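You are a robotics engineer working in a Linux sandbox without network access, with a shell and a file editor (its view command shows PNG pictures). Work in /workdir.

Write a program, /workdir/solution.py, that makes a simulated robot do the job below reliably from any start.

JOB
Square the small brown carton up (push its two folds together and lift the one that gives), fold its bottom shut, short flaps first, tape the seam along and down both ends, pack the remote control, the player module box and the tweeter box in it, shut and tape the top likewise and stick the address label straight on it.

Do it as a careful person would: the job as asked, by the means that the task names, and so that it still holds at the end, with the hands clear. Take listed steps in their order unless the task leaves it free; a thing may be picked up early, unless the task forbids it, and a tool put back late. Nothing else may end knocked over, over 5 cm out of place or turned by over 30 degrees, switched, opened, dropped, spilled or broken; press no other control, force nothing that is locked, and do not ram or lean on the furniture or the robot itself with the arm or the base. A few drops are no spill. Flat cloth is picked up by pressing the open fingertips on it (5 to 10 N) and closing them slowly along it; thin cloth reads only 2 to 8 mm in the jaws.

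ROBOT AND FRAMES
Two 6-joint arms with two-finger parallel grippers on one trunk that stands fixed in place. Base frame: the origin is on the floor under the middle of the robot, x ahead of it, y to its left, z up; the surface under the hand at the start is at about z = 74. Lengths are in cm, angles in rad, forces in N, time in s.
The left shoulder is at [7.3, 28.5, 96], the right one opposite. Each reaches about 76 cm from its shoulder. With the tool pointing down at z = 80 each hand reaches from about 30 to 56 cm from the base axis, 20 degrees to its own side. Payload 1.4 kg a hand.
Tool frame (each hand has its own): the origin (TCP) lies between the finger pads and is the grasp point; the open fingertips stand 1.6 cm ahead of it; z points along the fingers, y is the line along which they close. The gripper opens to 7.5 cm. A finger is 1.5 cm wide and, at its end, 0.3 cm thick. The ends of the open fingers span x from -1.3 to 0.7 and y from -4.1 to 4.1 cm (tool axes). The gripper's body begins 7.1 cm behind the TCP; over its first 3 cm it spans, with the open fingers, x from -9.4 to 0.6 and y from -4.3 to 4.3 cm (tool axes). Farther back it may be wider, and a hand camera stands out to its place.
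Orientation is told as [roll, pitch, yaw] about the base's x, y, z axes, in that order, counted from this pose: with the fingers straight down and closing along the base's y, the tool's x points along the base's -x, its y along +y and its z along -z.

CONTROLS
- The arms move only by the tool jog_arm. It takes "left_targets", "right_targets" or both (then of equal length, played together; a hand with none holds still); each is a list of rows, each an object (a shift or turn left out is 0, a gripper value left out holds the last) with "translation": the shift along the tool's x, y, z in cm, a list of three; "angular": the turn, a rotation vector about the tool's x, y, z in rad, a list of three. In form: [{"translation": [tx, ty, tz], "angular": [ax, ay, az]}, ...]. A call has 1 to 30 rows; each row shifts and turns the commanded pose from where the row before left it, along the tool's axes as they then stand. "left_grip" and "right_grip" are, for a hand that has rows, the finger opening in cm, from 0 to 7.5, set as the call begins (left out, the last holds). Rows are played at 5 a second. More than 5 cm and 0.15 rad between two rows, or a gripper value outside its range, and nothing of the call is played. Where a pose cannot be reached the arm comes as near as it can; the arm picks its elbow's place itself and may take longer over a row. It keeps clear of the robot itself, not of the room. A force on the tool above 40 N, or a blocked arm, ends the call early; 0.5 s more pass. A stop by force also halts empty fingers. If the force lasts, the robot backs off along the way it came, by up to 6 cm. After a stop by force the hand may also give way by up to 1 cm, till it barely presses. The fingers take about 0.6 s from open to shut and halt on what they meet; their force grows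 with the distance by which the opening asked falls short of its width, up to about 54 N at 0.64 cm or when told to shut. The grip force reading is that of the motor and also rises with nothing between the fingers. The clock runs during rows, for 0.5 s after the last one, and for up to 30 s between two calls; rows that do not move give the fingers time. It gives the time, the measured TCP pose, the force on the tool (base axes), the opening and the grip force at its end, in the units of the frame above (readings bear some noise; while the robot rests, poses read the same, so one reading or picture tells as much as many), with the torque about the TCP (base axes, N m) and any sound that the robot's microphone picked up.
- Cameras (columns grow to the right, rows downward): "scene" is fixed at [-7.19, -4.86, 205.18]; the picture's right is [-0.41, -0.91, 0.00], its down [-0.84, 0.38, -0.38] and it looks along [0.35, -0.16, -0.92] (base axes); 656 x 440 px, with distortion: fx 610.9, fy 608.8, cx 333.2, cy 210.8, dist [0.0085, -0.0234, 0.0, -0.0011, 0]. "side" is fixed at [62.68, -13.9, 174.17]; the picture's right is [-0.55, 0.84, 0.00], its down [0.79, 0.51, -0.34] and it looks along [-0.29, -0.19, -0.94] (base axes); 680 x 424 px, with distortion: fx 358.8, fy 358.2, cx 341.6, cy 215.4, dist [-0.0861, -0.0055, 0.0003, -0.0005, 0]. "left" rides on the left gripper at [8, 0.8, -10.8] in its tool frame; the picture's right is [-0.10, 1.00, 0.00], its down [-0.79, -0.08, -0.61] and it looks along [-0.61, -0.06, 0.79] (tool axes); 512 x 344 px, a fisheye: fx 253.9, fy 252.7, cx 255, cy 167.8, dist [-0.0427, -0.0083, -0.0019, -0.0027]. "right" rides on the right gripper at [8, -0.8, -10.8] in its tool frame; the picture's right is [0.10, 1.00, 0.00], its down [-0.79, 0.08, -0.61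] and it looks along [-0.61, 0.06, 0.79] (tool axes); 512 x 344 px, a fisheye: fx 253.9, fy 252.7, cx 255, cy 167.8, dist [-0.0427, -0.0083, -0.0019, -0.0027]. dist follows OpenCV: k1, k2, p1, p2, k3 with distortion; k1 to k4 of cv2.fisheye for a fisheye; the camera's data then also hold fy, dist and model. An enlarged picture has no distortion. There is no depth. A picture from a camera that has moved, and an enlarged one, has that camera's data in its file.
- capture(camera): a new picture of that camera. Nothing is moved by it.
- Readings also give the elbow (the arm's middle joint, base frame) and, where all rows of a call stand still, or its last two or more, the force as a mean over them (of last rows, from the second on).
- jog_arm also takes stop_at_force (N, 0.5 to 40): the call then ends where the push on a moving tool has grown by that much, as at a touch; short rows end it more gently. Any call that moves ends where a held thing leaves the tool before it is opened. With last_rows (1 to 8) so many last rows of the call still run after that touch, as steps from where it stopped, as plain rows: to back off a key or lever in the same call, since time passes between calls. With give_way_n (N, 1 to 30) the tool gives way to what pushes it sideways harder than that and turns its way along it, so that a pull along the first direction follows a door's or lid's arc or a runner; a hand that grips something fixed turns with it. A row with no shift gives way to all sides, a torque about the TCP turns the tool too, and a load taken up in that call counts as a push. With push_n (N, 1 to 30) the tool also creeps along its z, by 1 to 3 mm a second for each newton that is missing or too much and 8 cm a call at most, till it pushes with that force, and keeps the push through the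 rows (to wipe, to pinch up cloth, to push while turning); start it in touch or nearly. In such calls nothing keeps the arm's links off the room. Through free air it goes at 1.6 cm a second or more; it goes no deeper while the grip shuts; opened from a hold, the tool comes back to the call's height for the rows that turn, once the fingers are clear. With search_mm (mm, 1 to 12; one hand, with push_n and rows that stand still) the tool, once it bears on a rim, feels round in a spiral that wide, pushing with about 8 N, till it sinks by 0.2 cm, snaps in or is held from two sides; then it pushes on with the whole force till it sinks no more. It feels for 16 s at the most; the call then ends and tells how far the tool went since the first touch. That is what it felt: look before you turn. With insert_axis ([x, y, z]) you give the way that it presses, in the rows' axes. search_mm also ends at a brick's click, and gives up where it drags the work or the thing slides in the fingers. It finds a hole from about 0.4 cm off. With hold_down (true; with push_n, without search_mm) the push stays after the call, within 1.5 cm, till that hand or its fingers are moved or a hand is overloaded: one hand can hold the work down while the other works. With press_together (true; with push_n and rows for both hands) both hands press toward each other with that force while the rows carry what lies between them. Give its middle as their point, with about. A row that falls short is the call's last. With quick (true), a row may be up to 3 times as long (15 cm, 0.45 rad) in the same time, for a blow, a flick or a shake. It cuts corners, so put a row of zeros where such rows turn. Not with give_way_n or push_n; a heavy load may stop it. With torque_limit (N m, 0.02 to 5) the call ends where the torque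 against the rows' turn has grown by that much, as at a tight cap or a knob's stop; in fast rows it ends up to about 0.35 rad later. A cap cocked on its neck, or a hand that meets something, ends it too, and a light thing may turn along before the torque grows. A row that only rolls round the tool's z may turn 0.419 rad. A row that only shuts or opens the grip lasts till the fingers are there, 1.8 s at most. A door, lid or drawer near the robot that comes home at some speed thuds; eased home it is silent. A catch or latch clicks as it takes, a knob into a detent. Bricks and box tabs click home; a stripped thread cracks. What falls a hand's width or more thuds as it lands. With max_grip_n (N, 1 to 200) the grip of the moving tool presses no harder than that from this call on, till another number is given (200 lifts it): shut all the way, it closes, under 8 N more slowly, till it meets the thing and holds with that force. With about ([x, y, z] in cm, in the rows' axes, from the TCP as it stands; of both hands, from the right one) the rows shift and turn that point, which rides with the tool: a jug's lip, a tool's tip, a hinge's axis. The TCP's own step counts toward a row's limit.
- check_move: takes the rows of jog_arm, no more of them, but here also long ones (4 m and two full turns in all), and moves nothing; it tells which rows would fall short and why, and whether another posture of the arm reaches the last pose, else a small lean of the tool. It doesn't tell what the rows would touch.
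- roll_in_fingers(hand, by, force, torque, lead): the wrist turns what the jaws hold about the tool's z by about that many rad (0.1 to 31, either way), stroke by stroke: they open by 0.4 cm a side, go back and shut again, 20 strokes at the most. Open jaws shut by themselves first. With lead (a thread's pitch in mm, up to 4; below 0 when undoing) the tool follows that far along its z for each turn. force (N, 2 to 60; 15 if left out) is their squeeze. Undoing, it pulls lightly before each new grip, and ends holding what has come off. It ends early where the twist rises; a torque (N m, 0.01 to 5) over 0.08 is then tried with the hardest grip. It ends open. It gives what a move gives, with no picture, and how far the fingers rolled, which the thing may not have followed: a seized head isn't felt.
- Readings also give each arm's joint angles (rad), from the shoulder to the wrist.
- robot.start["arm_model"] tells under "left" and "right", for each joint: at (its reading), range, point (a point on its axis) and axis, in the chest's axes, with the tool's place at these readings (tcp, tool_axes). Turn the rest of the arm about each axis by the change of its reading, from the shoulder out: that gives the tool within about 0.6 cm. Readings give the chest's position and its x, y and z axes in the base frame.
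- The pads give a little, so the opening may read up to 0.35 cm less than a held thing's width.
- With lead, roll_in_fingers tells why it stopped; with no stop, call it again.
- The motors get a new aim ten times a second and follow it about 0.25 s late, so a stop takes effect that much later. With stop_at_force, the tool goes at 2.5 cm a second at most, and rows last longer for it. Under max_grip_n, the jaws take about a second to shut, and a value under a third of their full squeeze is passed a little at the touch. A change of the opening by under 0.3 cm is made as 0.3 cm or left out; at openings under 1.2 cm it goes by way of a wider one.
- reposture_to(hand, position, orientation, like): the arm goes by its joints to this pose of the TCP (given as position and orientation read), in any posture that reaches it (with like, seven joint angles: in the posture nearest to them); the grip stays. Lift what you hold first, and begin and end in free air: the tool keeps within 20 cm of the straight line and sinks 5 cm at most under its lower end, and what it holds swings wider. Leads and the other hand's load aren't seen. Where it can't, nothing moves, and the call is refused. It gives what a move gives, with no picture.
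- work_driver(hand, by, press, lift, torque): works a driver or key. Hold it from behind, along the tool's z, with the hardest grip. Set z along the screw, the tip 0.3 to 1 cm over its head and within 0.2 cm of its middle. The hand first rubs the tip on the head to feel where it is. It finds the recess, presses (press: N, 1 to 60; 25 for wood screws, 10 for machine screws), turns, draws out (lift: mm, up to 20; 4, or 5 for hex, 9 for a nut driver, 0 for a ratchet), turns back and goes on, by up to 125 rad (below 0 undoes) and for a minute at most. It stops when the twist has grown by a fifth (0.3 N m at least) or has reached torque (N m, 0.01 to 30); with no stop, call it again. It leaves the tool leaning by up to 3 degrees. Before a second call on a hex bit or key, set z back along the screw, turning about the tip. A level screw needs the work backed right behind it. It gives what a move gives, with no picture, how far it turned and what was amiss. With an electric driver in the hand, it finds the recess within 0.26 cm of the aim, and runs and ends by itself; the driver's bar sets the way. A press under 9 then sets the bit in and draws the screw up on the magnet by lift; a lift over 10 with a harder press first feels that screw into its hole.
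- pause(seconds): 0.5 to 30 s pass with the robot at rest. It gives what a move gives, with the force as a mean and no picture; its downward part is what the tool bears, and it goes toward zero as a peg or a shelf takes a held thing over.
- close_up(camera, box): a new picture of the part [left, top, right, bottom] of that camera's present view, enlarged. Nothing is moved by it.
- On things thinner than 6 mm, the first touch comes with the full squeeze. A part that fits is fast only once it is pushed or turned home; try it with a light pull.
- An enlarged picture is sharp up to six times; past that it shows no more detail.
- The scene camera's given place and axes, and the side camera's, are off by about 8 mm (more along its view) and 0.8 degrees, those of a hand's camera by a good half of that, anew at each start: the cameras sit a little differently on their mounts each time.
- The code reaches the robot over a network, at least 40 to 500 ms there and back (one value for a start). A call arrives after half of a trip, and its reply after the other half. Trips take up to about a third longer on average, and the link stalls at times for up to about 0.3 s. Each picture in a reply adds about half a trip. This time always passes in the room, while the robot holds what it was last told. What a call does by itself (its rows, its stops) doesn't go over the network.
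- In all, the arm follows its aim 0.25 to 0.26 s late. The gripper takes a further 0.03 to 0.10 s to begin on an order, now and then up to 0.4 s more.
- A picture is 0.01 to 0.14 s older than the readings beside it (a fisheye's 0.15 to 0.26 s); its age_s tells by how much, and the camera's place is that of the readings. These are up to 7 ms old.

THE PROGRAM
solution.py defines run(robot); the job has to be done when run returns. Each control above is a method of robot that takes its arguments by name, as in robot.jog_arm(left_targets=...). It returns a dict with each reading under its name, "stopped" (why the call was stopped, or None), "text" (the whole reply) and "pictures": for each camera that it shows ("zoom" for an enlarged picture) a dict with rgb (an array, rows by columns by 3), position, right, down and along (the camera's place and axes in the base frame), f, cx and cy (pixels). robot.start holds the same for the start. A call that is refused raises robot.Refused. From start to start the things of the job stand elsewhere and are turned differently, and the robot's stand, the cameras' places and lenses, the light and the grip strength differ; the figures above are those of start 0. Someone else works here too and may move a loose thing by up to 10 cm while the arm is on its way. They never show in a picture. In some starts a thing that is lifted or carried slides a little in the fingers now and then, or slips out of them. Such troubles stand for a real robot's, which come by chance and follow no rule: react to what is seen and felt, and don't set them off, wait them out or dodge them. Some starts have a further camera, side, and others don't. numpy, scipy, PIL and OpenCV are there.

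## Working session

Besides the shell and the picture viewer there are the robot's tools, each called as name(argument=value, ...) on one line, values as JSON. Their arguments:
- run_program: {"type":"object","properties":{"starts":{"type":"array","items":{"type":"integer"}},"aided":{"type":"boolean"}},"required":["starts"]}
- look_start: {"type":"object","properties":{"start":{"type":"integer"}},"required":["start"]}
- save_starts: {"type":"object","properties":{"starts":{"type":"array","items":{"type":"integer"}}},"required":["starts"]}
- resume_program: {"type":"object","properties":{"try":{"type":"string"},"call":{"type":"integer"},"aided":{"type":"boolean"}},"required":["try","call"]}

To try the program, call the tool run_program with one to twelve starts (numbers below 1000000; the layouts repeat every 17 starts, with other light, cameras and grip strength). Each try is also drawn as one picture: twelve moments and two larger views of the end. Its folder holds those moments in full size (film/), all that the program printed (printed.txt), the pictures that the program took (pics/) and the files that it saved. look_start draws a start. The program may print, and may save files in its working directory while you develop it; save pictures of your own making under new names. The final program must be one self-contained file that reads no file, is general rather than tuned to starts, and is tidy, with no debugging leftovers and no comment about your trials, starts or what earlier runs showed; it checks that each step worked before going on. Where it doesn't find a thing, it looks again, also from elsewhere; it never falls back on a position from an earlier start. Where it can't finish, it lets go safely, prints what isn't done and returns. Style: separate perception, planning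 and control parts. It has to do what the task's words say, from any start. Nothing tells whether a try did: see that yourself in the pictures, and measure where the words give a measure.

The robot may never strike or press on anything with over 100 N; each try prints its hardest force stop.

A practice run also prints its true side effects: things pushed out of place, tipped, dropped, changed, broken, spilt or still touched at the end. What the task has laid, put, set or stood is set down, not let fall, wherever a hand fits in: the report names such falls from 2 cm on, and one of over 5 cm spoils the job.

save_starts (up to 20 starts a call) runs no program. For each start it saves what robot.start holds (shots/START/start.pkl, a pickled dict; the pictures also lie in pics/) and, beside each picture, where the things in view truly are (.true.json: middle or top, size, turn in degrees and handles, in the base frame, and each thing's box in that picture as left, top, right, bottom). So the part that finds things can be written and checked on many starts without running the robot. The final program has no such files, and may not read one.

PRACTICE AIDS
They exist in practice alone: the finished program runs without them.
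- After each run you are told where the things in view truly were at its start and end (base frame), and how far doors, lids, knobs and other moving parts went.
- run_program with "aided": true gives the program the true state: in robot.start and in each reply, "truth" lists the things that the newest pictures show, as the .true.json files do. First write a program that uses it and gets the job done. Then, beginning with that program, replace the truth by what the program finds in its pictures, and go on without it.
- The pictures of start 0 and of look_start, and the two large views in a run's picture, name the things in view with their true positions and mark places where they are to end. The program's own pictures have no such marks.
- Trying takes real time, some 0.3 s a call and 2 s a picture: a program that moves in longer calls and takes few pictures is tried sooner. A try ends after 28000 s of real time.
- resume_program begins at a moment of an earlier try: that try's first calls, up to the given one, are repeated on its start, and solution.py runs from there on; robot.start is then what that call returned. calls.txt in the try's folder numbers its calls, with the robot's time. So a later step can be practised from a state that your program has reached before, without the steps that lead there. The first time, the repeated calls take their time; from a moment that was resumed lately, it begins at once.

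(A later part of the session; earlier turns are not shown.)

```bash
cd /workdir; cat src/e_control.py src/g2_things.py src/g4_tape.py src/g5_pack.py src/h_run.py
```

```text
# =============================================================================
# Control
# =============================================================================

ROW_SHIFT, ROW_TURN = 4.4, .132
# Friction keeps a joint this far behind its command.
JOINT_LAG = .004


@dataclass
class Load:
    """A thing in a hand: its foot in the tool's frame, and from that its balls and centre of weight."""
    name: str
    pose: np.ndarray
    width: float
    shape: np.ndarray
    weight: float = 0.
    balance: np.ndarray = field(default_factory=vec)

    @property
    def balls(self):
        return place_balls(self.pose, self.shape)


class Arms:
    """Moves the hands to true poses. The joints are springs, so a force is a command beyond the pose."""

    def __init__(self, robot, calibration):
        self.robot, self.calibration = robot, calibration
        self.readings = robot.start
        self.commands = {hand: read_pose(robot.start, hand) for hand in HANDS}
        self.aims = {hand: Aim(self.commands[hand]) for hand in HANDS}
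        self.lags = {hand: np.zeros(6) for hand in HANDS}
        self.loads = {}
        self.sounds = []

    def joints(self, hand):
        return read_joints(self.readings, hand)

    def bent(self, hand):
        """The joint angles with what the links give under their load."""
        joints, wrench = self.joints(hand), self.aims[hand].wrench + self._weight(hand, self.aims[hand].pose)
        return joints - FLEX * deflection(hand, joints, wrench)

    def pose(self, hand):
        return self.calibration.arm(hand).pose(self.bent(hand))

    def miss(self, hand, point=TIP):
        """Where a point of the tool is, from where it is aimed."""
        return apply(self.pose(hand), point) - apply(self.aims[hand].pose, point)

    def opening(self, hand):
        return self.readings[hand + '_grip_width']

    def holds(self, hand):
        return hand in self.loads and abs(self.opening(hand) - self.loads[hand].width) < .8

    def load_balls(self, hand):
        return self.loads[hand].balls if hand in self.loads else None

    def balls(self, hand):
        return self.calibration.arm(hand).balls(self.joints(hand), self.opening(hand), self.load_balls(hand))

    def force(self, hand, point=TIP):
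        """The force that a point of the tool exerts, judged by how far the joints trail their command."""
        read, pose = self.joints(hand), read_pose(self.readings, hand)
        trail = solve_joints(hand, self.commands[hand])[0] - self._resting_command(hand)
        per_newton = deflection(hand, read, wrench_at(pose, point, np.eye(3)))
        weights = np.sqrt(JOINT_STIFFNESS)
        return np.linalg.lstsq((per_newton * weights).T, trail * weights, rcond=None)[0]

    def move(self, ways, pace=1., grips=None, **options):
        """Take each hand in straight lines through its aims (or bare poses), both hands in step."""
        count = max(len(way) for way in ways.values())
        corners = {}
        for hand, way in ways.items():
            aims = as_aims(way)
            corners[hand] = [self.aims[hand]] + aims + aims[-1:] * (count - len(aims))
        poses, wrenches = {hand: [] for hand in ways}, {hand: [] for hand in ways}
        for index in range(count):
            pieces = int(max(self._rows(aims[index].pose, aims[index + 1].pose) for aims in corners.values()) * 1.05) + 1
            shares = np.arange(1, pieces + 1) / pieces
            for hand, aims in corners.items():
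                first, last = aims[index:index + 2]
                poses[hand].extend(blend(first.pose, last.pose, shares))
                wrenches[hand].extend(first.wrench + shares[:, None] * (last.wrench - first.wrench))
        self.aims.update({hand: aims[-1] for hand, aims in corners.items()})
        self._play({hand: self._command_joints(hand, np.array(poses[hand]), np.array(wrenches[hand])) for hand in ways},
                   pace, grips, options)

    def push(self, ways, force):
        """Go through aims whose wrenches are those for one newton, with the force that it takes to keep up with them.

        The force is a first guess, and the last one is returned.
        """
        for aims in zip(*ways.values()):
            aims = dict(zip(ways, aims))
            for _ in range(4):
                self.move({hand: [Aim(aim.pose, force * aim.wrench)] for hand, aim in aims.items()}, .3)
                lag = -sum(self.miss(hand) @ aim.wrench[:3] for hand, aim in aims.items())
                give = sum(deflection(hand, self.joints(hand), aim.wrench) ** 2 @ JOINT_STIFFNESS for hand, aim in aims.items())
                force = np.clip(force + np.clip(.7 * lag / give, -2, 2), 1, 12)
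                if lag < .4 * len(aims):
                    break
        return force

    def follow(self, routes, pace=1., grips=None):
        """Take the hands through free air by way of these joint angles."""
        poses = {hand: self.calibration.arm(hand).pose(joints) for hand, joints in routes.items()}
        self.aims.update({hand: Aim(way[-1]) for hand, way in poses.items()})
        self._play({hand: self._command_joints(hand, way, np.zeros(6)) for hand, way in poses.items()}, pace, grips, {})
        self.trim(*routes)

    def grip(self, openings, force=200):
        """Set the jaws, and wait until they are there."""
        self.move({hand: [self.aims[hand]] * 3 for hand in openings}, grips=openings, max_grip_n=force)

    def trim(self, *hands):
        """In free air a hand rests close to its command, which keeps the record of that from drifting."""
        for hand in hands:
            resting = tool_pose(hand, self._resting_command(hand))
            apart, turned = distance(self.commands[hand], resting)
            self.commands[hand] = blend(self.commands[hand], resting, .6 if apart < 1 and turned < .05 else 1.)

    def _resting_command(self, hand):
        read = self.joints(hand)
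        return read + self.lags[hand] + deflection(hand, read, self._weight(hand, self.aims[hand].pose))

    @staticmethod
    def _rows(first, last):
        apart, turned = distance(first, last)
        return np.maximum(apart / ROW_SHIFT, turned / ROW_TURN)

    def _weight(self, hand, pose):
        load = self.loads.get(hand)
        return np.zeros(6) if load is None else wrench_at(pose, apply(load.pose, load.balance), load.weight * Z)

    def _command_joints(self, hand, poses, wrenches):
        """Where a joint would pass its limit, the tool gives up its direction and keeps its tip in place."""
        arm, tips = self.calibration.arm(hand), apply(poses, TIP)
        for _ in range(6):
            joints = arm.solve(poses)[0]
            lead = (1 + FLEX) * deflection(hand, joints, wrenches + self._weight(hand, poses))
            commanded = np.clip(joints + lead, JOINT_LOW + [.02, .02, .3, .02, .02, .02], JOINT_HIGH - .02)
            if np.allclose(commanded, joints + lead):
                break
            poses = tip_at(tips, attitude(arm.pose(commanded - lead)))
        last = solve_joints(hand, self.commands[hand])[0] - self.lags[hand]
        for joints, step in zip(commanded, np.diff(commanded, axis=0, prepend=[last])):
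            self.lags[hand] = np.clip(self.lags[hand] + step, -JOINT_LAG, JOINT_LAG)
            joints += self.lags[hand]
        return commanded

    def _play(self, paths, pace, grips, options):
        """Cut ways through commanded joint angles into rows, and play them."""
        paths = {hand: np.vstack([solve_joints(hand, self.commands[hand])[0], path]) for hand, path in paths.items()}
        fine = [tool_pose(hand, np.linspace(path[:-1], path[1:], 9)) for hand, path in paths.items()]
        counts = np.max([8 * self._rows(poses[:-1], poses[1:]).max(0) for poses in fine], 0) // pace + 1
        poses = {hand: tool_pose(hand, np.concatenate([np.linspace(a, b, int(count) + 1)[1:]
                                                       for a, b, count in zip(path, path[1:], counts)]))
                 for hand, path in paths.items()}
        for start in range(0, int(counts.sum()), 30):
            arguments = {hand + '_grip': float(np.clip(opening, 0, WIDE_OPEN)) for hand, opening in (grips or {}).items()}
            for hand, way in poses.items():
                way = np.concatenate([[self.commands[hand]], way[start:start + 30]])
                self.commands[hand] = way[-1]
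                arguments[hand + '_targets'] = [{'translation': origin(row).tolist(), 'angular': rotation_vector(row).tolist()}
                                                for row in inverse(way[:-1]) @ way[1:]]
            try:
                self.readings = self.robot.jog_arm(**arguments, **options)
                stopped = self.readings['stopped']
            except self.robot.Refused as refusal:
                stopped = str(refusal)
            self.sounds += [line for line in self.readings['text'].splitlines() if line.startswith('heard')]
            if stopped:
                for hand in HANDS:
                    self.commands[hand], self.aims[hand] = read_pose(self.readings, hand), Aim(self.pose(hand))
                raise Trouble(f'a move was stopped ({stopped})')


# =============================================================================
# The job: taking things and putting them down
# =============================================================================

GOODS_GRIP, GUN_GRIP, LABEL_GRIP = 12, 200, 15


def load_of(name, foot):
    if name == GUN:
        return Load(name, foot, HANDLE_WIDTH, place_balls(GUN_LYING, GUN_BALLS), GUN_WEIGHT, apply(GUN_LYING, GUN_BALANCE))
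    length, width, height = GOODS[name][0]
    return Load(name, foot, width, np.array([[x, 0, height / 2, 2.4] for x in (2 - length / 2, 0, length / 2 - 2)]), .8)


def pick_up(work, hand, name, plan, busy=False):
    """Take a thing by a plan, whose stages are returned. If it slides in the fingers, it is taken anew."""
    arms, places = work.arms, work.world.places
    for _ in range(4):
        stages = work.approach(name, plan, busy=busy)
        expected, opening = places[name], arms.opening(hand)
        work.play(stages, lower=.5)
        work.glance(name)
        if distance(expected, places[name])[0] < 1.3 and arms.miss(hand)[2] < .8:
            arms.grip({hand: 0}, GUN_GRIP if name == GUN else GOODS_GRIP)
            held = inverse(arms.aims[hand].pose) @ expected
            arms.loads[hand] = load_of(name, held)
            if arms.holds(hand):
                work.world.held.add(name)
                work.play(stages, lift=.4)
                if not has_slid(held, work.regard(hand).pose):
                    return stages
                put_down(work, hand, expected, busy)
                continue
            work.release(hand, places[name], opening)
        work.play(stages, ready=1)
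        work.look(name, stay=busy)
    raise Trouble(f'the {name} cannot be picked up')


def has_slid(before, now):
    apart, turned = distance(inverse(before), inverse(now))
    return apart > 1.3 or turned > .15


def put_down(work, hand, place, busy=False):
    work.go_to(laying(hand, work.regard(hand), place), {hand: 0}, busy)
    stages = chosen(laying(hand, work.regard(hand), place), {hand: 0})
    work.play(stages, set_down=.4)
    work.release(hand, place, work.arms.opening(hand) + 2.4)
    work.play(stages, leave=.7)


def set_aside(work, name, zone=Boxes(), taker=None):
    hand, goal = siding(work.calibration, work.world, name, zone, taker)
    stages = pick_up(work, hand, name, lambda place: carrying(hand, name, place, goal))
    landing = stages['set_down'][hand][-1].pose @ work.arms.loads[hand].pose
    put_down(work, hand, goal @ turn(Z, np.pi * (distance(landing, goal)[1] > QUARTER)))


def let_go(work):
    """Draw the hands back from whatever they touch, and put back what they still hold. A label has to stay in the hand."""
    arms = work.arms
    for hand in HANDS:
        pose = arms.pose(hand)
        if hand in arms.loads and not arms.holds(hand):
            work.release(hand, on_table(*planar(pose @ arms.loads[hand].pose)), 2.5)
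        arms.move({hand: [pose]}, .5)
        if hand not in arms.loads and .1 < arms.opening(hand) < 1:
            arms.grip({hand: 2.5})
    for hand in HANDS:
        work.play(work.plan(backing_off(hand, arms.pose(hand), arms.opening(hand))), leave=.5)
        arms.trim(hand)
    for hand, load in list(arms.loads.items()):
        if load.name != 'label':
            put_down(work, hand, work.world.places[load.name])


# =============================================================================
# The job: shutting and taping
# =============================================================================

NEARLY_SHUT = 1.4
# How the upper flaps come to rest when they are let go, after each step of shutting them.
RESTING_FLAPS = OPEN, (0., 1.1, 0., 1.1), (.5, 1.47, 0., 1.47), (.85, 1.53, .85, 1.53), SHUT


def tuck(work):
    """Fold the short flaps in, and the near flap far enough over them to keep them down."""
    arms, world = work.arms, work.world
    short = work.approach('carton', tucking)
    work.play(short, lower=.4)
    arms.push(short['fold'], 4.5)
    work.play(short, ease=.4)
    arms.move({RIGHT: short['leave'][RIGHT]}, .6)
    world.carton = replace(world.carton, shear=QUARTER).folded({LEFT_END: 1.8, RIGHT_END: 1.08})
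    work.glance('carton')
    holder = work.plan(holding(world.carton))
    arms.move(holder['ready'], grips={RIGHT: WIDE_OPEN})
    work.play(holder, fold=.35)
    arms.move({LEFT: short['leave'][LEFT]}, .6)
    world.carton = world.carton.folded({LEFT_END: 1.6, RIGHT_END: 1.6})
    near = work.approach('carton', creasing, busy=True)
    work.play(near, reach=.5)
    arms.grip({LEFT: 0}, CREASE_GRIP)
    work.play(near, start=.6)
    work.play(holder, leave=.6)
    work.play(near, finish=.6, back=.6)
    arms.grip({LEFT: 2.5})
    work.play(near, leave=.6)
    world.carton = world.carton.folded({NEAR: .55, LEFT_END: 1.47, RIGHT_END: 1.47})


def shut(work):
    """Fold the long flaps flat. The left hand stays on them; the stages of its plan are returned."""
    arms, world, far = work.arms, work.world, None
    if world.carton.flaps[FAR] < NEARLY_SHUT:
        far = work.approach('carton', closing_far)
        work.play(far, touch=.4)
        arms.push(far['fold'], 5)
        arms.move({LEFT: far['leave'][LEFT]})
        world.carton = world.carton.folded({FAR: QUARTER})
    lid = work.approach('carton', pressing, busy=bool(far))
    work.play(lid, lower=.5)
    if world.carton.flaps[NEAR] < NEARLY_SHUT:
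        arms.push(lid['fold'], 4.5)
    work.play(lid, press=.5)
    if far:
        arms.move({RIGHT: far['leave'][RIGHT]}, .7)
    world.carton = world.carton.folded(dict(enumerate(SHUT)))
    return lid


def shift_gun(work, goal):
    """Slide the gun to a place, if it is not there yet."""
    arms, places = work.arms, work.world.places
    for _ in range(4):
        apart, turned = distance(places[GUN], goal)
        if apart < 2 and turned < .15:
            return
        stages = work.approach(GUN, partial(shifting_gun, goal=goal))
        work.play(stages, lower=.4)
        arms.grip({RIGHT: 0}, 30)
        arms.move({RIGHT: [raised(aim.pose, arms.miss(RIGHT)[2]) for aim in stages['slide'][RIGHT]]}, .4)
        arms.grip({RIGHT: 5})
        work.play(stages, leave=.7)
        places[GUN] = goal
        work.look(GUN)
    raise Trouble('the tape gun cannot be shifted')


def ready_gun(work):
    """See to it that the gun lies so that it can be taken for taping."""
    work.look(GUN)
    if work.room(taking_gun(work.world.places[GUN]), GUN) < .8:
        shift_gun(work, gun_stand(work.calibration, work.world, work_zone(work.spot)))


def lay_strip(work, lid):
    """Tape up the right end wall and along the seam past its middle. The left hand holds the lid until the tape does."""
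    arms, world = work.arms, work.world
    pick_up(work, RIGHT, GUN, taking_gun, busy=True)
    work.approach('carton', partial(taping, held=arms.loads[RIGHT].pose), busy=True)
    strip = work.plan(taping(world.carton, work.regard(RIGHT).pose))
    work.play(strip, ready=.5)
    arms.move({**strip['touch'], LEFT: lid['press'][LEFT] + lid['brace'][LEFT]}, .3)
    arms.move({**strip['climb'], LEFT: lid['brace'][LEFT] + lid['press'][LEFT]}, .25)
    work.play(strip, press=.3)
    work.play(lid, leave=.6)
    work.play(strip, roll=.25, cut=.5)
    put_down(work, RIGHT, world.places[GUN])


def seal(work):
    """Shut the upper mouth, from whatever state it is in, and tape the half of the seam that is on the right."""
    world = work.world
    work.judge(world.carton, *(world.carton.folded(dict(enumerate(flaps))) for flaps in RESTING_FLAPS))
    if max(world.carton.flaps[:4]) < .3 and min(world.carton.flaps[4:]) < NEARLY_SHUT:
        true_up(work)
    else:
        centre(work)
    ready_gun(work)
    if world.carton.flaps[NEAR] < .3:
        tuck(work)
    lay_strip(work, shut(work))


# =============================================================================
# The job: packing and labelling
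# =============================================================================

def pack(work, name):
    arms, world = work.arms, work.world
    centre(work)
    work.look(name)
    stows = {hand: work.room(stowing(world.carton, hand, name), 'carton') for hand in HANDS}
    grasps = {hand: work.room(grasping(world.places[name], hand, name), name) for hand in HANDS}
    hand = max(HANDS, key=lambda hand: (min(stows[hand], .5), grasps[hand]))
    if grasps[hand] < .3:
        set_aside(work, name, taker=hand)
    pick_up(work, hand, name, partial(grasping, hand=hand, name=name))
    stages = work.approach('carton', partial(stowing, hand=hand, name=name))
    work.play(stages, lower=.35)
    work.release(hand, None, arms.opening(hand) + .9)
    work.play(stages, leave=.5)


def stick_label(work):
    arms, world = work.arms, work.world
    centre(work)
    (hand, roll, skew), half = label_hold(work.calibration, world)
    stages = work.approach('label', partial(peeling, hand=hand, roll=roll, skew=skew))
    work.play(stages, reach=.4)
    arms.grip({hand: 0}, LABEL_GRIP)
    work.play(stages, peel=.3)
    shape = np.array([[x, y, -.5, 1.8] for x in (-1.5, 1, 3.5) for y in (-1.5, 1.5)])
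    arms.loads[hand] = Load('label', inverse(label_grip(0, roll, skew)), 0, shape)
    stages = work.approach('carton', partial(labelling, hand=hand, roll=roll, skew=skew, half=half))
    work.play(stages, lay=.3, press=.4)
    work.release(hand, world.places['label'], .8)
    work.play(stages, free=.4, leave=.7)
    ways = smoothing(label_seat(world.carton, hand, half), OTHER[hand])
    numbers = choose(work.calibration, ways, world.obstacles('carton'))[0]
    work.go_to(ways, numbers)
    for stage in chosen(ways, numbers).values():
        arms.move(stage, .5)


# =============================================================================
# The job: its steps in their order
# =============================================================================

def return_gun(work):
    work.look(GUN)
    shift_gun(work, work.gun_home)


def stand_clear(work):
    work.look_around(dict.fromkeys(HANDS, origin(work.world.carton.top)))


STEPS = (('find the things', survey),
         ('make room', make_room),
         ('square the carton up', square_up),
         ('stand it bottom up', stand_up),
         ('shut the bottom and tape it from one end', seal),
         ('turn it end for end', turn_about),
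         ('tape the bottom from the other end', seal),
         ('lay it on its side', lay_down),
         ('stand it on its bottom', stand_up),
         *((f'pack the {name}', partial(pack, name=name)) for name in BERTHS),
         ('shut the top and tape it from one end', seal),
         ('turn it end for end', turn_about),
         ('tape the top from the other end', seal),
         ('put the tape gun back', return_gun),
         ('stick the label on', stick_label),
         ('take the hands clear', stand_clear))
ATTEMPTS = 5


def persist(work, step):
    """Do a step; after trouble, let go and take it up again. Returns the last trouble if it cannot be done."""
    for _ in range(ATTEMPTS):
        try:
            step(work)
            return None
        except Trouble as trouble:
            last = trouble
        for _ in range(3):
            with suppress(Trouble):
                let_go(work)
                break
    return last


def run(robot):
    work = Work(robot)
    for number, (_, step) in enumerate(STEPS):
        if trouble := persist(work, step):
            print(f'Stopped because {trouble}. Not done: ' + '; '.join(what for what, _ in STEPS[number:]) + '.')
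            return
```

```bash
cd /workdir; cat src/d2_plans.py
```

```text
# =============================================================================
# Planning: what the hands do to the carton
# =============================================================================

def raised(pose, height):
    return shift(z=height) @ pose


def passing(points, first, poses):
    """Where points of a thing come to lie as it is moved from its first pose through others."""
    return np.concatenate([apply((pose @ inverse(first))[..., None, :, :], points) for pose in poses], -2)


def dragging(carton, goal, hands=HANDS):
    """A fingertip of each hand presses on the flat carton and slides it. One alone cannot turn it."""
    feet = blend(carton.foot, goal, [0, .33, .67, 1])
    along, across, tilt, lean = grid([0, 5, 9, 13], [-8, 0, 8], span(0, .75, .25), [0, .35])
    liking = -abs(along - 10 * (len(hands) - 1)) / 6 - abs(across) / 14 - tilt - lean
    ways = {}
    for hand in hands:
        postures = posture(bearing(hand, origin(goal)), tilt, SIDE[hand] * lean)
        poses = [touch(apply(foot, vec(SIDE[hand] * along, across, 1)), Z, postures) for foot in feet]
        ways[hand] = Ways(0, liking, ready=[raised(poses[0], 6)], press=[poses[0]],
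                          drag=[pushing(pose, -6 * Z) for pose in poses], leave=[poses[-1], raised(poses[-1], 5)])
    return ways


def lower_wall(carton):
    """The middle of the long wall that a lying carton rests on."""
    return carton.foot @ shift(-WIDTH / 2 * np.cos(carton.shear))


def squeezing(carton, higher=0.):
    """The fingertips push the two folds together, and the right one lifts its fold as it gives.

    A push opens the tube only between its two layers. So each hand leans outward and
    stands on the table with one finger, which puts the other one's edge at that height.
    """
    frame, lean, yaw = lower_wall(carton), .62, span(-.6, .6, .3)
    ways = {}
    for hand, side in SIDE.items():
        def fold(angle):
            return vec(side * LENGTH / 2, 0, CARD) + (side > 0) * WIDTH * vec(np.cos(angle), 0, np.sin(angle))

        def aim(angle, force=0., down=0., off=vec()):
            pose = frame @ tip_at(fold(angle) + off * [side, 1, 1], posture(QUARTER + yaw, 0, side * lean), edge)
            return pushing(pose, rotate(frame, -side * force * vec(np.cos(.41 * angle), 0, np.sin(.41 * angle)) - down * Z), edge)

        opening = max((fold(FLAT)[2] + higher) / np.sin(lean) - 2 * TIP_HALF[1], 0)
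        edge, rest = TIP + side * (opening / 2 + TIP_HALF[1]) * Y, 2. * (side < 0)
        ways[hand] = Ways(opening, -abs(yaw), ready=[aim(FLAT, off=vec(2, 0, 4))],
                          lower=[aim(FLAT, off=1.6 * X), aim(FLAT, down=4, off=1.6 * X)],
                          pinch=[aim(FLAT, 3, 4), aim(FLAT, 10, 4), aim(.17, 10, rest)],
                          squeeze=[aim(.17, 17, rest)], strain=[aim(.17, 25, rest)],
                          lift=[aim(*step, rest) for step in ((.22, 17), (.34, 15), (.52, 12), (.78, 8), (1.05, 5), (1.35, 4))],
                          leave=[aim(1.2), aim(.55), aim(.5, off=vec(2, 0, 2))])
    return ways


def bending(carton):
    """The right jaws straddle the upper right corner and bend the tube past square, by as much as it springs back.

    The left fingers keep it from sliding until the pressure from above does.
    """
    frame = lower_wall(carton)
    tilt, lean = grid(span(-.3, .6, .1), [-.1, 0, .1])
    opening = 4.5

    def corner(angle, force=vec(), off=vec()):
        point = vec(10 + 11.8 * np.cos(angle) + .5 * np.sin(angle), 0, .3 + 11.8 * np.sin(angle) - .3 * np.cos(angle))
        postures = posture(QUARTER, tilt, lean + np.arcsin(2.2 * np.sin(max(angle, QUARTER)) / opening))
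        return pushing(frame @ tip_at(point + off, postures, TIP - opening / 2 * Y), rotate(frame, force))

    def stop(off=vec(), force=vec()):
        return pushing(frame @ tip_at(vec(-10.4, 0, .4) + off, posture(QUARTER, tilt, lean - .6)), rotate(frame, force))

    start, liking = carton.shear, -abs(tilt - .1) - 8 * abs(lean)
    held, away = stop(force=vec(2, 0, -1)), stop(vec(-8, 0, 13))
    return {LEFT: Ways(0, liking, ready=[stop(vec(-2, 0, 3))], lower=[stop(vec(-1.2))], push=[held] * 4,
                       clear=[stop(vec(-2.5, 0, 1.5)), away], bend=[away] * 2, leave=[away] * 3),
            RIGHT: Ways(opening, liking, ready=[corner(start, off=vec(3.5, 0, 4))], lower=[corner(start, off=vec(2.5, 0, .5))],
                        push=[corner(angle, -2 * X, .7 * Z) for angle in np.linspace(start + .1, 1.71, 4)],
                        clear=[corner(1.75, vec(-2, 0, -6))] * 2, bend=[corner(angle, vec(-1, 0, -5)) for angle in (2.05, 2.42)],
                        leave=[corner(2.05), corner(1.55), corner(1.5, off=vec(2, 0, 4))])}


def clasp(side, reach, tilt, lean, swivel):
    """Tool poses, in a frame across the carton, with the fingertips on the wall at this side."""
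    return touch(side * reach * X, side * X, posture(QUARTER, tilt, side * lean) @ turn(Z, swivel))


def turning_over(carton, goal, shares, clearance):
    """Poses of the carton's middle as its near side goes up, with its lowest edge just above the table."""
    poses = blend(carton.foot, goal, shares) @ turn(X, -QUARTER * np.array(shares))
    rims = passing(carton.boxes().rim_points(), carton.middle, [poses])
    return raised(poses, TABLE_Z + np.array(clearance) - rims[..., 2].min(1))


def flap_grip(carton, flap, along, slant):
    """Tool poses with the jaws round a flap's edge, slanted along it to the right or away from the robot."""
    return carton.hinges()[flap] @ turn(Z, np.pi * (flap >= FAR)) @ shift(along, 0, FLAP - 1.4) @ posture(0, slant)


def raising(carton, goal):
    """The left hand takes the lying carton by its upper near flap and stands it on its far edge.

    From there it tips upright with the flap loose between the jaws.
    """
    short = np.array([.3, .15, 0])
    on_edge, *tipped = goal @ shift(y=-WIDTH / 2) @ turn(X, short - QUARTER) @ shift(0, -carton.rolled().height, WIDTH / 2)
    middles = [*turning_over(carton, goal @ shift(y=-5), [.15, .35, .55], 1.5), raised(on_edge, 1.2), on_edge]
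    along, slant, slope = grid(span(0, 6, 1), span(.45, 1.05, .15), [.1, .2, .3])

    def grip(middle, pitch=0.):
        pose = inverse(carton.middle) @ flap_grip(carton, FAR, -along, slant)
        return middle @ at(origin(pose)) @ turn(X, pitch) @ attitude(pose)

    first, settled = grip(carton.middle, -slope), [grip(*tip) for tip in zip(tipped, short[0] - short[1:])]
    ready = at(rotate(carton.foot, vec(0, -5, .5))) @ first
    body = place_balls(grip(carton.middle), np.vstack([GRIPPER_BALLS + [0, 0, 0, 1] * (GRIPPER_BALLS[:, :1] > 0), FINGER_BALLS[4:]]))
    crowded = np.maximum(.8 + body[..., 3] - carton.boxes().without(4 + FAR).gap(body[..., :3]), 0).max(1)
    return {LEFT: Ways(4, -.1 * along - 5 * slope - slant - 8 * crowded,
                       swept=passing(carton.boxes().rim_points(), carton.middle, middles), ready=[ready], reach=[first],
                       swing=[grip(middle) for middle in middles], settle=settled, leave=[raised(settled[-1] @ shift(z=-3), 5)])}


def truing(carton, goal):
    """With the near and the right flap in their jaws, the hands slide the upright tube to its place and twist it past square."""
    states = [replace(carton, shear=shear).placed(goal) for shear in (QUARTER + .2, QUARTER + .03)]
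    along, slant = grid([-4, -2], span(0, 1.05, .15))
    ways = {}
    for hand, flap in ((LEFT, NEAR), (RIGHT, RIGHT_END)):
        first, twisted, last = (flap_grip(state, flap, along, slant) for state in (carton, *states))
        ways[hand] = Ways(3.5, -slant, ready=[raised(first, 5.5)], lower=[first], twist=[twisted, last], leave=[raised(last, 5.5)])
    return ways


def tipping(carton, goal):
    """The upright carton is lifted between two fingertips, by its near side so that it swings over, and laid down."""
    pivot = shift(0, -4, -1)
    middles = turning_over(carton, goal, [0, .45, .75, 1, 1], [0, .5, 1.5, 5, 0])
    swept = passing(carton.boxes().rim_points(), carton.middle, middles[1:])
    first, *swing, last = at(origin(middles @ pivot)) @ turn(Z, heading(middles))
    tilt, amount, lean, swivel = grid(span(.45, 1.2, .15), [1.05, 1.25, 1.45], [.55, .75, .95], [-.4, 0, .4])
    ways = {}
    for hand, side in SIDE.items():
        def hold(frame, swung, force=6., up=.45, off=0.):
            pose = frame @ clasp(side, LENGTH / 2 + CARD + off, tilt - swung * amount, lean, swivel)
            return pushing(pose, rotate(frame, vec(-side * force, 0, up)))

        ways[hand] = Ways(0, 2 * amount - lean, swept=swept,
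                          ready=[hold(first, 0, 0, 0, 2.5)], pinch=[hold(first, 0, 0, 0), hold(first, 0)],
                          swing=[hold(frame, swung) for frame, swung in zip(swing, (.45, .75, 1))],
                          lower=[hold(raised(last, 2), 1), hold(last, 1, up=-1.5)],
                          leave=[hold(last, 1, 0, 0), hold(last, 1, 0, 0, 2.5)])
    return ways


def sliding(carton, goal, quarters):
    """Between two fingertips, on the walls so many quarter turns from its ends, the carton is slid and turned."""
    feet = blend(carton.foot, goal, span(0, 1, 1 / 6))
    reach = (WIDTH if quarters % 2 else LENGTH) / 2 + CARD
    frames = feet @ shift(z=carton.height + 1) @ turn(Z, quarters * QUARTER)
    swept = passing(carton.boxes().rim_points(), carton.foot, feet[1:])
    tilt, lean, swivel = grid(span(-.8, .8, .27), [.25, .5], span(-1.6, 1.6, .4))
    ways = {}
    for hand, side in SIDE.items():
        on, off = clasp(side, reach, tilt, lean, swivel), clasp(side, reach + 2.2, tilt, lean, swivel)
        fingers = place_balls(frames[0] @ on, np.vstack([FINGER_BALLS[3:], GRIPPER_BALLS]))
        crowded = np.maximum(.8 + fingers[..., 3] - carton.boxes().gap(fingers[..., :3]), 0).max(1)
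        ways[hand] = Ways(0, 2 * lean - abs(tilt) - .4 * abs(swivel) - 5 * crowded, swept=swept,
                          ready=[frames[0] @ off], pinch=[frames[0] @ on],
                          slide=[pushing(frame @ on, rotate(frame, -4.5 * side * X)) for frame in frames],
                          leave=[frames[-1] @ on, frames[-1] @ off])
    return ways


def on_flap(carton, flap, angle, postures, place, force=0., point=TIP):
    """A fingertip on a flap at this angle. Its place is along the hinge, off the flap's face, and up the flap."""
    face = carton.hinges()[flap] @ turn(X, -angle)
    normal = rotate(face, -Y)
    pose = touch(apply(face, place * [1, -1, 1]) + CARD / 2 * normal, normal, attitude(carton.foot) @ postures, point)
    return pushing(pose, -force * normal, point)


def tucking(carton):
    """Each hand folds a short flap in. Pushing against each other, the flat fingertips also square the tube."""
    carton = replace(carton, shear=QUARTER)
    tilt, lean = grid(span(0, .5, .1), [.5, .65])
    ways = {}
    for hand, side in SIDE.items():
        def aim(angle, force=0., off=0., radius=4.5):
            return on_flap(carton, END[hand], angle, posture(QUARTER, tilt, side * lean), vec(-side, off, radius), force)

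        ways[hand] = Ways(0, -abs(tilt - .2) - abs(lean - .5 - .15 * (side < 0)), carton.boxes().without(4 + LEFT_END, 4 + RIGHT_END),
                          slack=CLOSE_SLACK, ready=[aim(0, off=2.5, radius=7)], lower=[aim(0, off=1.2), aim(0)],
                          fold=[aim(angle, 1) for angle in (.2, .55, .95, 1.4, 1.9)], ease=[aim(1.75, 3)],
                          leave=[aim(1.5), aim(1.05, off=3) if side > 0 else aim(1.5, off=4, radius=1.5)])
    return ways


def holding(carton):
    """The right hand pushes its short flap flat again with one finger, and so gets the other one onto the left flap."""
    tilt = span(0, .3, .06)
    postures = posture(QUARTER, tilt)
    middle = carton.top @ touch(vec(0, .2, -CARD), Z, postures)

    def aim(angle, force=0., off=0.):
        return on_flap(carton, RIGHT_END, angle, postures, vec(-.5, off, 4.8), force, TIP - 3.9 * Y)

    return {RIGHT: Ways(WIDE_OPEN, -6 * abs(tilt - .18), carton.boxes().without(4 + LEFT_END, 4 + RIGHT_END), slack=CLOSE_SLACK,
                        ready=[aim(1.05, off=2.5)], fold=[aim(1.05), aim(1.5, 2), pushing(middle, -2.5 * Z), pushing(middle, -6 * Z)],
                        leave=[middle, middle @ shift(z=-9)])}


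def creasing(carton):
    """The left hand pinches the near flap's corner from the side and turns the flap in over the short ones.

    It bears down as if on the carton's middle, which keeps that from tipping.
    """
    lean, flip = grid(span(1.2, 1.6, .1), [0, np.pi])

    def corner(angle, force=0., back=0.):
        pose = carton.hinges()[NEAR] @ turn(X, -angle) @ shift(-8.6, 0, 5.2) @ posture(0, lean) @ turn(Z, flip) @ shift(z=-back)
        return pushing(pose, -force * Z, apply(inverse(pose) @ carton.top, -6 * X))

    start = carton.flaps[NEAR]
    return {LEFT: Ways(4.5, -lean, ready=[corner(start, back=5.5)], reach=[corner(start)],
                       start=[corner(.26, 2), corner(.52, 3), corner(.75, 4)], finish=[corner(1.05, 4)],
                       back=[corner(.8), corner(.58)], leave=[corner(.58, back=5)])}


def closing_far(carton):
    """The right fingertips push the far flap flat, while the left ones push back low on the near flap."""
    start, backed = carton.flaps[FAR], max(carton.flaps[NEAR], .5) + .25
    angles = np.linspace(min(start + .2, 1.3), QUARTER + .06, 6)
    yaw, tilt, lean = grid(span(.7, 2.3, .4), span(-.5, .5, .2), span(.3, .9, .2))
    postures = posture(yaw, tilt, lean)

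    def far(angle, force=0., off=0.):
        return on_flap(carton, FAR, angle, postures, vec(-.5, off, 4.8), force)

    def near(angle, force=0., off=0.):
        return on_flap(carton, NEAR, angle, posture(yaw - .7, tilt + .5, .3 - lean), vec(0, off, 2.5), force)

    fingers = place_balls(far(.3).pose, np.vstack([FINGER_BALLS[3:], GRIPPER_BALLS]))
    crowded = np.maximum(fingers[..., 3] - carton.folded({FAR: .3}).boxes().gap(fingers[..., :3]), 0).max(1)
    return {LEFT: Ways(0, -abs(lean - .7) - abs(tilt), carton.folded({NEAR: backed}).boxes(), slack=CLOSE_SLACK,
                       ready=[near(backed - .25, off=3)], touch=[near(backed - .25)],
                       fold=[near(backed, np.cos(angle) / np.cos(min(backed, .9))) for angle in angles],
                       leave=[near(backed - .25, off=3)] * 2),
            RIGHT: Ways(0, -abs(lean - .6) - 2 * tilt - 2 * crowded, carton.boxes().without(4 + FAR, 4 + LEFT_END, 4 + RIGHT_END),
                        ready=[far(start, off=2.5)], touch=[far(start)], fold=[far(angle, 1) for angle in angles],
                        leave=[far(QUARTER), raised(far(QUARTER).pose, 3) @ shift(z=-5)])}


def pressing(carton):
    """The left hand pushes the near flap flat with one finger, and holds the lid shut with one on either flap."""
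    tilt, yaw = grid(span(.5, .9, .1), [-.2, 0, .2])
    opening, postures = 4., posture(yaw, tilt)
    finger, start = TIP - (opening / 2 + .15) * Y, min(carton.flaps[NEAR], QUARTER)
    shut = carton.top @ touch(vec(-3.6, 0, 0), Z, postures)

    def near(share, force=0., off=0.):
        return on_flap(carton, NEAR, start + share * (QUARTER - start), postures, vec(-3.6, off, 5.3), force, finger)

    return {LEFT: Ways(opening, -3 * abs(tilt - .8) - 3 * abs(yaw), ready=[raised(near(0, off=1.5).pose, 3)],
                       lower=[near(0, off=1.2), near(0)], fold=[near(share, 1) for share in (.35, .7, 1)],
                       press=[pushing(shut, -17 * Z)], brace=[pushing(shut, rotate(carton.foot, vec(3, 0, -17)))],
                       leave=[shut, raised(shut, 3) @ shift(z=-3), at(rotate(carton.foot, vec(-13, 0, 7))) @ shut])}


GUN_TILT = .3


def gun_grip(tilt):
    """The tool's pose in the frame of the gun, on the handle and with the camera toward the roller."""
    return shift(-3.9, HANDLE_Y, -.6) @ posture(np.pi, -tilt)


def taping(carton, held=inverse(GUN_LYING @ gun_grip(GUN_TILT))):
    """The roller runs up the right end wall, over the edge and along the seam past its middle. Lifting it cuts the tape."""
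    upright, trailing = grid(span(1.4, 1.9, .1), span(.9, 1.9, .2))
    grip = inverse(held @ GUN_LYING)
    wall, roller = LENGTH / 2 + CARD + ROLLER_RADIUS, apply(inverse(grip), ROLLER)

    def gun(along, height, force=vec(), share=0.):
        pose = carton.top @ shift(along, 0, height) @ turn(Y, upright + share * (trailing - upright)) @ turn(X, QUARTER)
        return pushing(pose @ at(-ROLLER) @ grip, rotate(carton.foot, force), roller)

    down = vec(-1.5, 0, -11)
    return {RIGHT: Ways(HANDLE_WIDTH, -3 * abs(upright - 1.5) - abs(trailing - 1.3), carton.boxes(),
                        ready=[gun(wall + 3, -6)], touch=[gun(wall, -6), gun(wall, -6, -6.5 * X)],
                        climb=[gun(wall, -1.8, vec(-6.5, 0, 1)), gun(wall - .3, -1, -2 * X), gun(wall - .3, 1, vec(-2, 0, 2)),
                               gun(9.5, 2.3, vec(-1, 0, 1)), gun(7.5, 2.3, -X)],
                        press=[gun(7.5, ROLLER_RADIUS, down), gun(4, ROLLER_RADIUS, down)],
                        roll=[gun(-4, ROLLER_RADIUS, down, 1)],
                        cut=[gun(-4, ROLLER_RADIUS, -X, 1), gun(-4.5, 11, share=1)])}


# =============================================================================
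# Planning: what the hands do to the other things
# =============================================================================

def taking_gun(place):
    """The right hand lifts the gun by its handle."""
    tilt = GUN_TILT + span(-.1, .1, .1)
    grips = place @ GUN_LYING @ gun_grip(tilt)
    return {RIGHT: Ways(5, -5 * abs(tilt - GUN_TILT), ready=[raised(grips, 7)], lower=[grips], lift=[raised(grips, 8)])}


def laying(hand, load, place):
    """The hand sets its load down, just as it holds it."""
    pose = place[None] @ inverse(load.pose)
    return {hand: Ways(5, 0, ready=[raised(pose, 6)], leave=[raised(pose, 6)],
                       set_down=[raised(pose, 1), pushing(pose, -load.weight * Z, apply(load.pose, load.balance))])}


def shifting_gun(place, goal):
    """The right hand slides and turns the gun on the table by the knob on its hub."""
    yaw, tilt = grid(span(-3, 3, .4), [0, .15, .3])
    feet = blend(place, goal, span(0, 1, .2))
    poses = [foot @ GUN_LYING @ touch(HUB, Z, posture(yaw, tilt)) for foot in feet]
    swept = passing(bulk(GUN, place).rim_points() * [1, 1, 0] + TABLE_Z * Z, place, feet[1:])
    return {RIGHT: Ways(5, -3 * tilt, swept=swept, ready=[raised(poses[0], 6)], lower=[poses[0], pushing(poses[0], -3 * Z)],
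                        slide=poses, leave=[raised(poses[-1], 5)])}


def goods_grip(name, yaw=0., tilt=0., lean=0., short=0.):
    """The tool's pose, in the frame of a thing's foot, that holds it across its width, so far short of its middle."""
    return turn(Z, yaw) @ touch(vec(-short, 0, max(GOODS[name][0][2] - 2, .3) + 2 * abs(lean)), Z, posture(0, tilt, lean), TIP * Z)


def taking(name, liking, grips, **later):
    return Ways(min(GOODS[name][0][1] + 2.4, WIDE_OPEN), liking, slack=np.minimum(FINGER_SLACK, 2) + .5,
                ready=[raised(grips, 3) @ shift(z=-4)], lower=[grips], lift=[raised(grips, 4) @ shift(z=-2)], **later)


def grasping(place, hand, name):
    """The hand takes a thing from straight above."""
    return {hand: taking(name, 0, place @ goods_grip(name, symmetries(name)))}


def carrying(hand, name, place, goal):
    """The hand takes a thing, at a slant if need be, and sets it down elsewhere."""
    yaw, tilt, lean, short, end = grid(symmetries(name), span(-.2, 1, .15), [-.15, 0, .15], [0, GOODS[name][0][0] / 4], [0, np.pi])
    grips, drops = place @ goods_grip(name, yaw, tilt, lean, short), goal @ goods_grip(name, yaw + end, tilt, lean, short)
    return {hand: taking(name, -abs(tilt) - 8 * abs(lean) - .3 * short, grips, set_down=[raised(drops, 6), drops])}


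# Where each thing's foot goes in the carton, in the order of packing.
BERTHS = {'remote control': vec(0, 2.7, 0), 'player module box': vec(0, 2.7, 1.9), 'tweeter box': vec(0, -2.9, 0)}


def stowing(carton, hand, name):
    """The hand lowers a thing into the open carton. It only just fits, lengthwise, so its sloping side goes nearer the wall."""
    flip = np.array([0, np.pi])
    berth = carton.foot @ at(BERTHS[name] + 2 * CARD * Z) @ turn(Z, flip) @ shift(1) @ goods_grip(name)
    above = raised(berth, 18.5 - BERTHS[name][2])
    return {hand: Ways(GOODS[name][0][1], 0, ready=[above], lower=[berth, pushing(berth, -2 * Z)], leave=[above])}


def label_grip(slope, roll, skew):
    """The tool's pose, in the label's frame, with the jaws above and below its free end."""
    return shift(-4.6) @ posture(skew, QUARTER - slope) @ turn(Z, roll)


def peeling(place, hand, roll, skew):
    """The hand pinches the label's free end and draws it off the feeder."""
    slope = span(.25, .55, .1)

    def grip(back=0., up=0.):
        return place @ shift(-back, 0, LABEL_Z + .6 + up) @ label_grip(slope, roll, skew)

    return {hand: Ways(3, -5 * abs(slope - .45), ready=[grip(5, 1)], reach=[grip()], peel=[grip(8), grip(9, 3)])}


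def label_seat(carton, hand, half):
    """The label's pose on one half of the lid, when it is laid from the end at this hand."""
    return carton.top @ shift(y=3.4 * half) @ turn(Z, np.pi * (hand == RIGHT))


def dab(hand, point):
    """Poses that put a fingertip on a point from above, and the liking for them."""
    yaw, tilt, lean = grid(span(-1.2, 1.2, .4), [0, .3, .6], span(-.6, .6, .3))
    return touch(point, Z, posture(bearing(hand, point) + yaw, tilt, lean)), -abs(yaw) / 2 - tilt - abs(lean)


def labelling(carton, hand, roll, skew, half):
    """One hand lays the label on its seat, and lets go while the other one holds it down."""
    seat, slope = label_seat(carton, hand, half), span(.4, .6, .1)
    lay = seat @ shift(z=1 + 1.6 * np.sin(slope)) @ label_grip(slope, roll, skew)
    away, (finger, liking) = lay @ shift(z=-5), dab(OTHER[hand], apply(seat, 2 * X))
    pressed = pushing(finger, -5 * Z)
    return {hand: Ways(0, -5 * abs(slope - .5), ready=[raised(lay, 7)], lay=[lay], press=[lay] * 2, free=[away], leave=[raised(away, 3)]),
            OTHER[hand]: Ways(0, liking, ready=[raised(finger, 13)], lay=[raised(finger, 4)], press=[finger, pressed], free=[pressed],
                              leave=[raised(finger, 4)])}


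def smoothing(seat, hand):
    """A fingertip dabs the label down all over."""
    finger, liking = dab(hand, origin(seat))
    spots = at(rotate(seat, vec([0, -3.5, -3.5, 3.5, 3.5], [0, -1.6, 1.6, 1.6, -1.6])))[:, None] @ finger
    return {hand: Ways(0, liking, ready=[raised(finger, 4)],
                       **{f'dab {number}': [raised(spot, 2), spot, pushing(spot, -7 * Z), pushing(spot, -7 * Z), raised(spot, 2.5)]
                          for number, spot in enumerate(spots)})}


def backing_off(hand, pose, opening):
    """The hand draws back and up from what it touches."""
    back, up = grid([0, 2.5, 5], [2, 5])
    return {hand: Ways(opening, .6 * back + .1 * up, leave=[raised(pose @ shift(z=-back), up)])}
```

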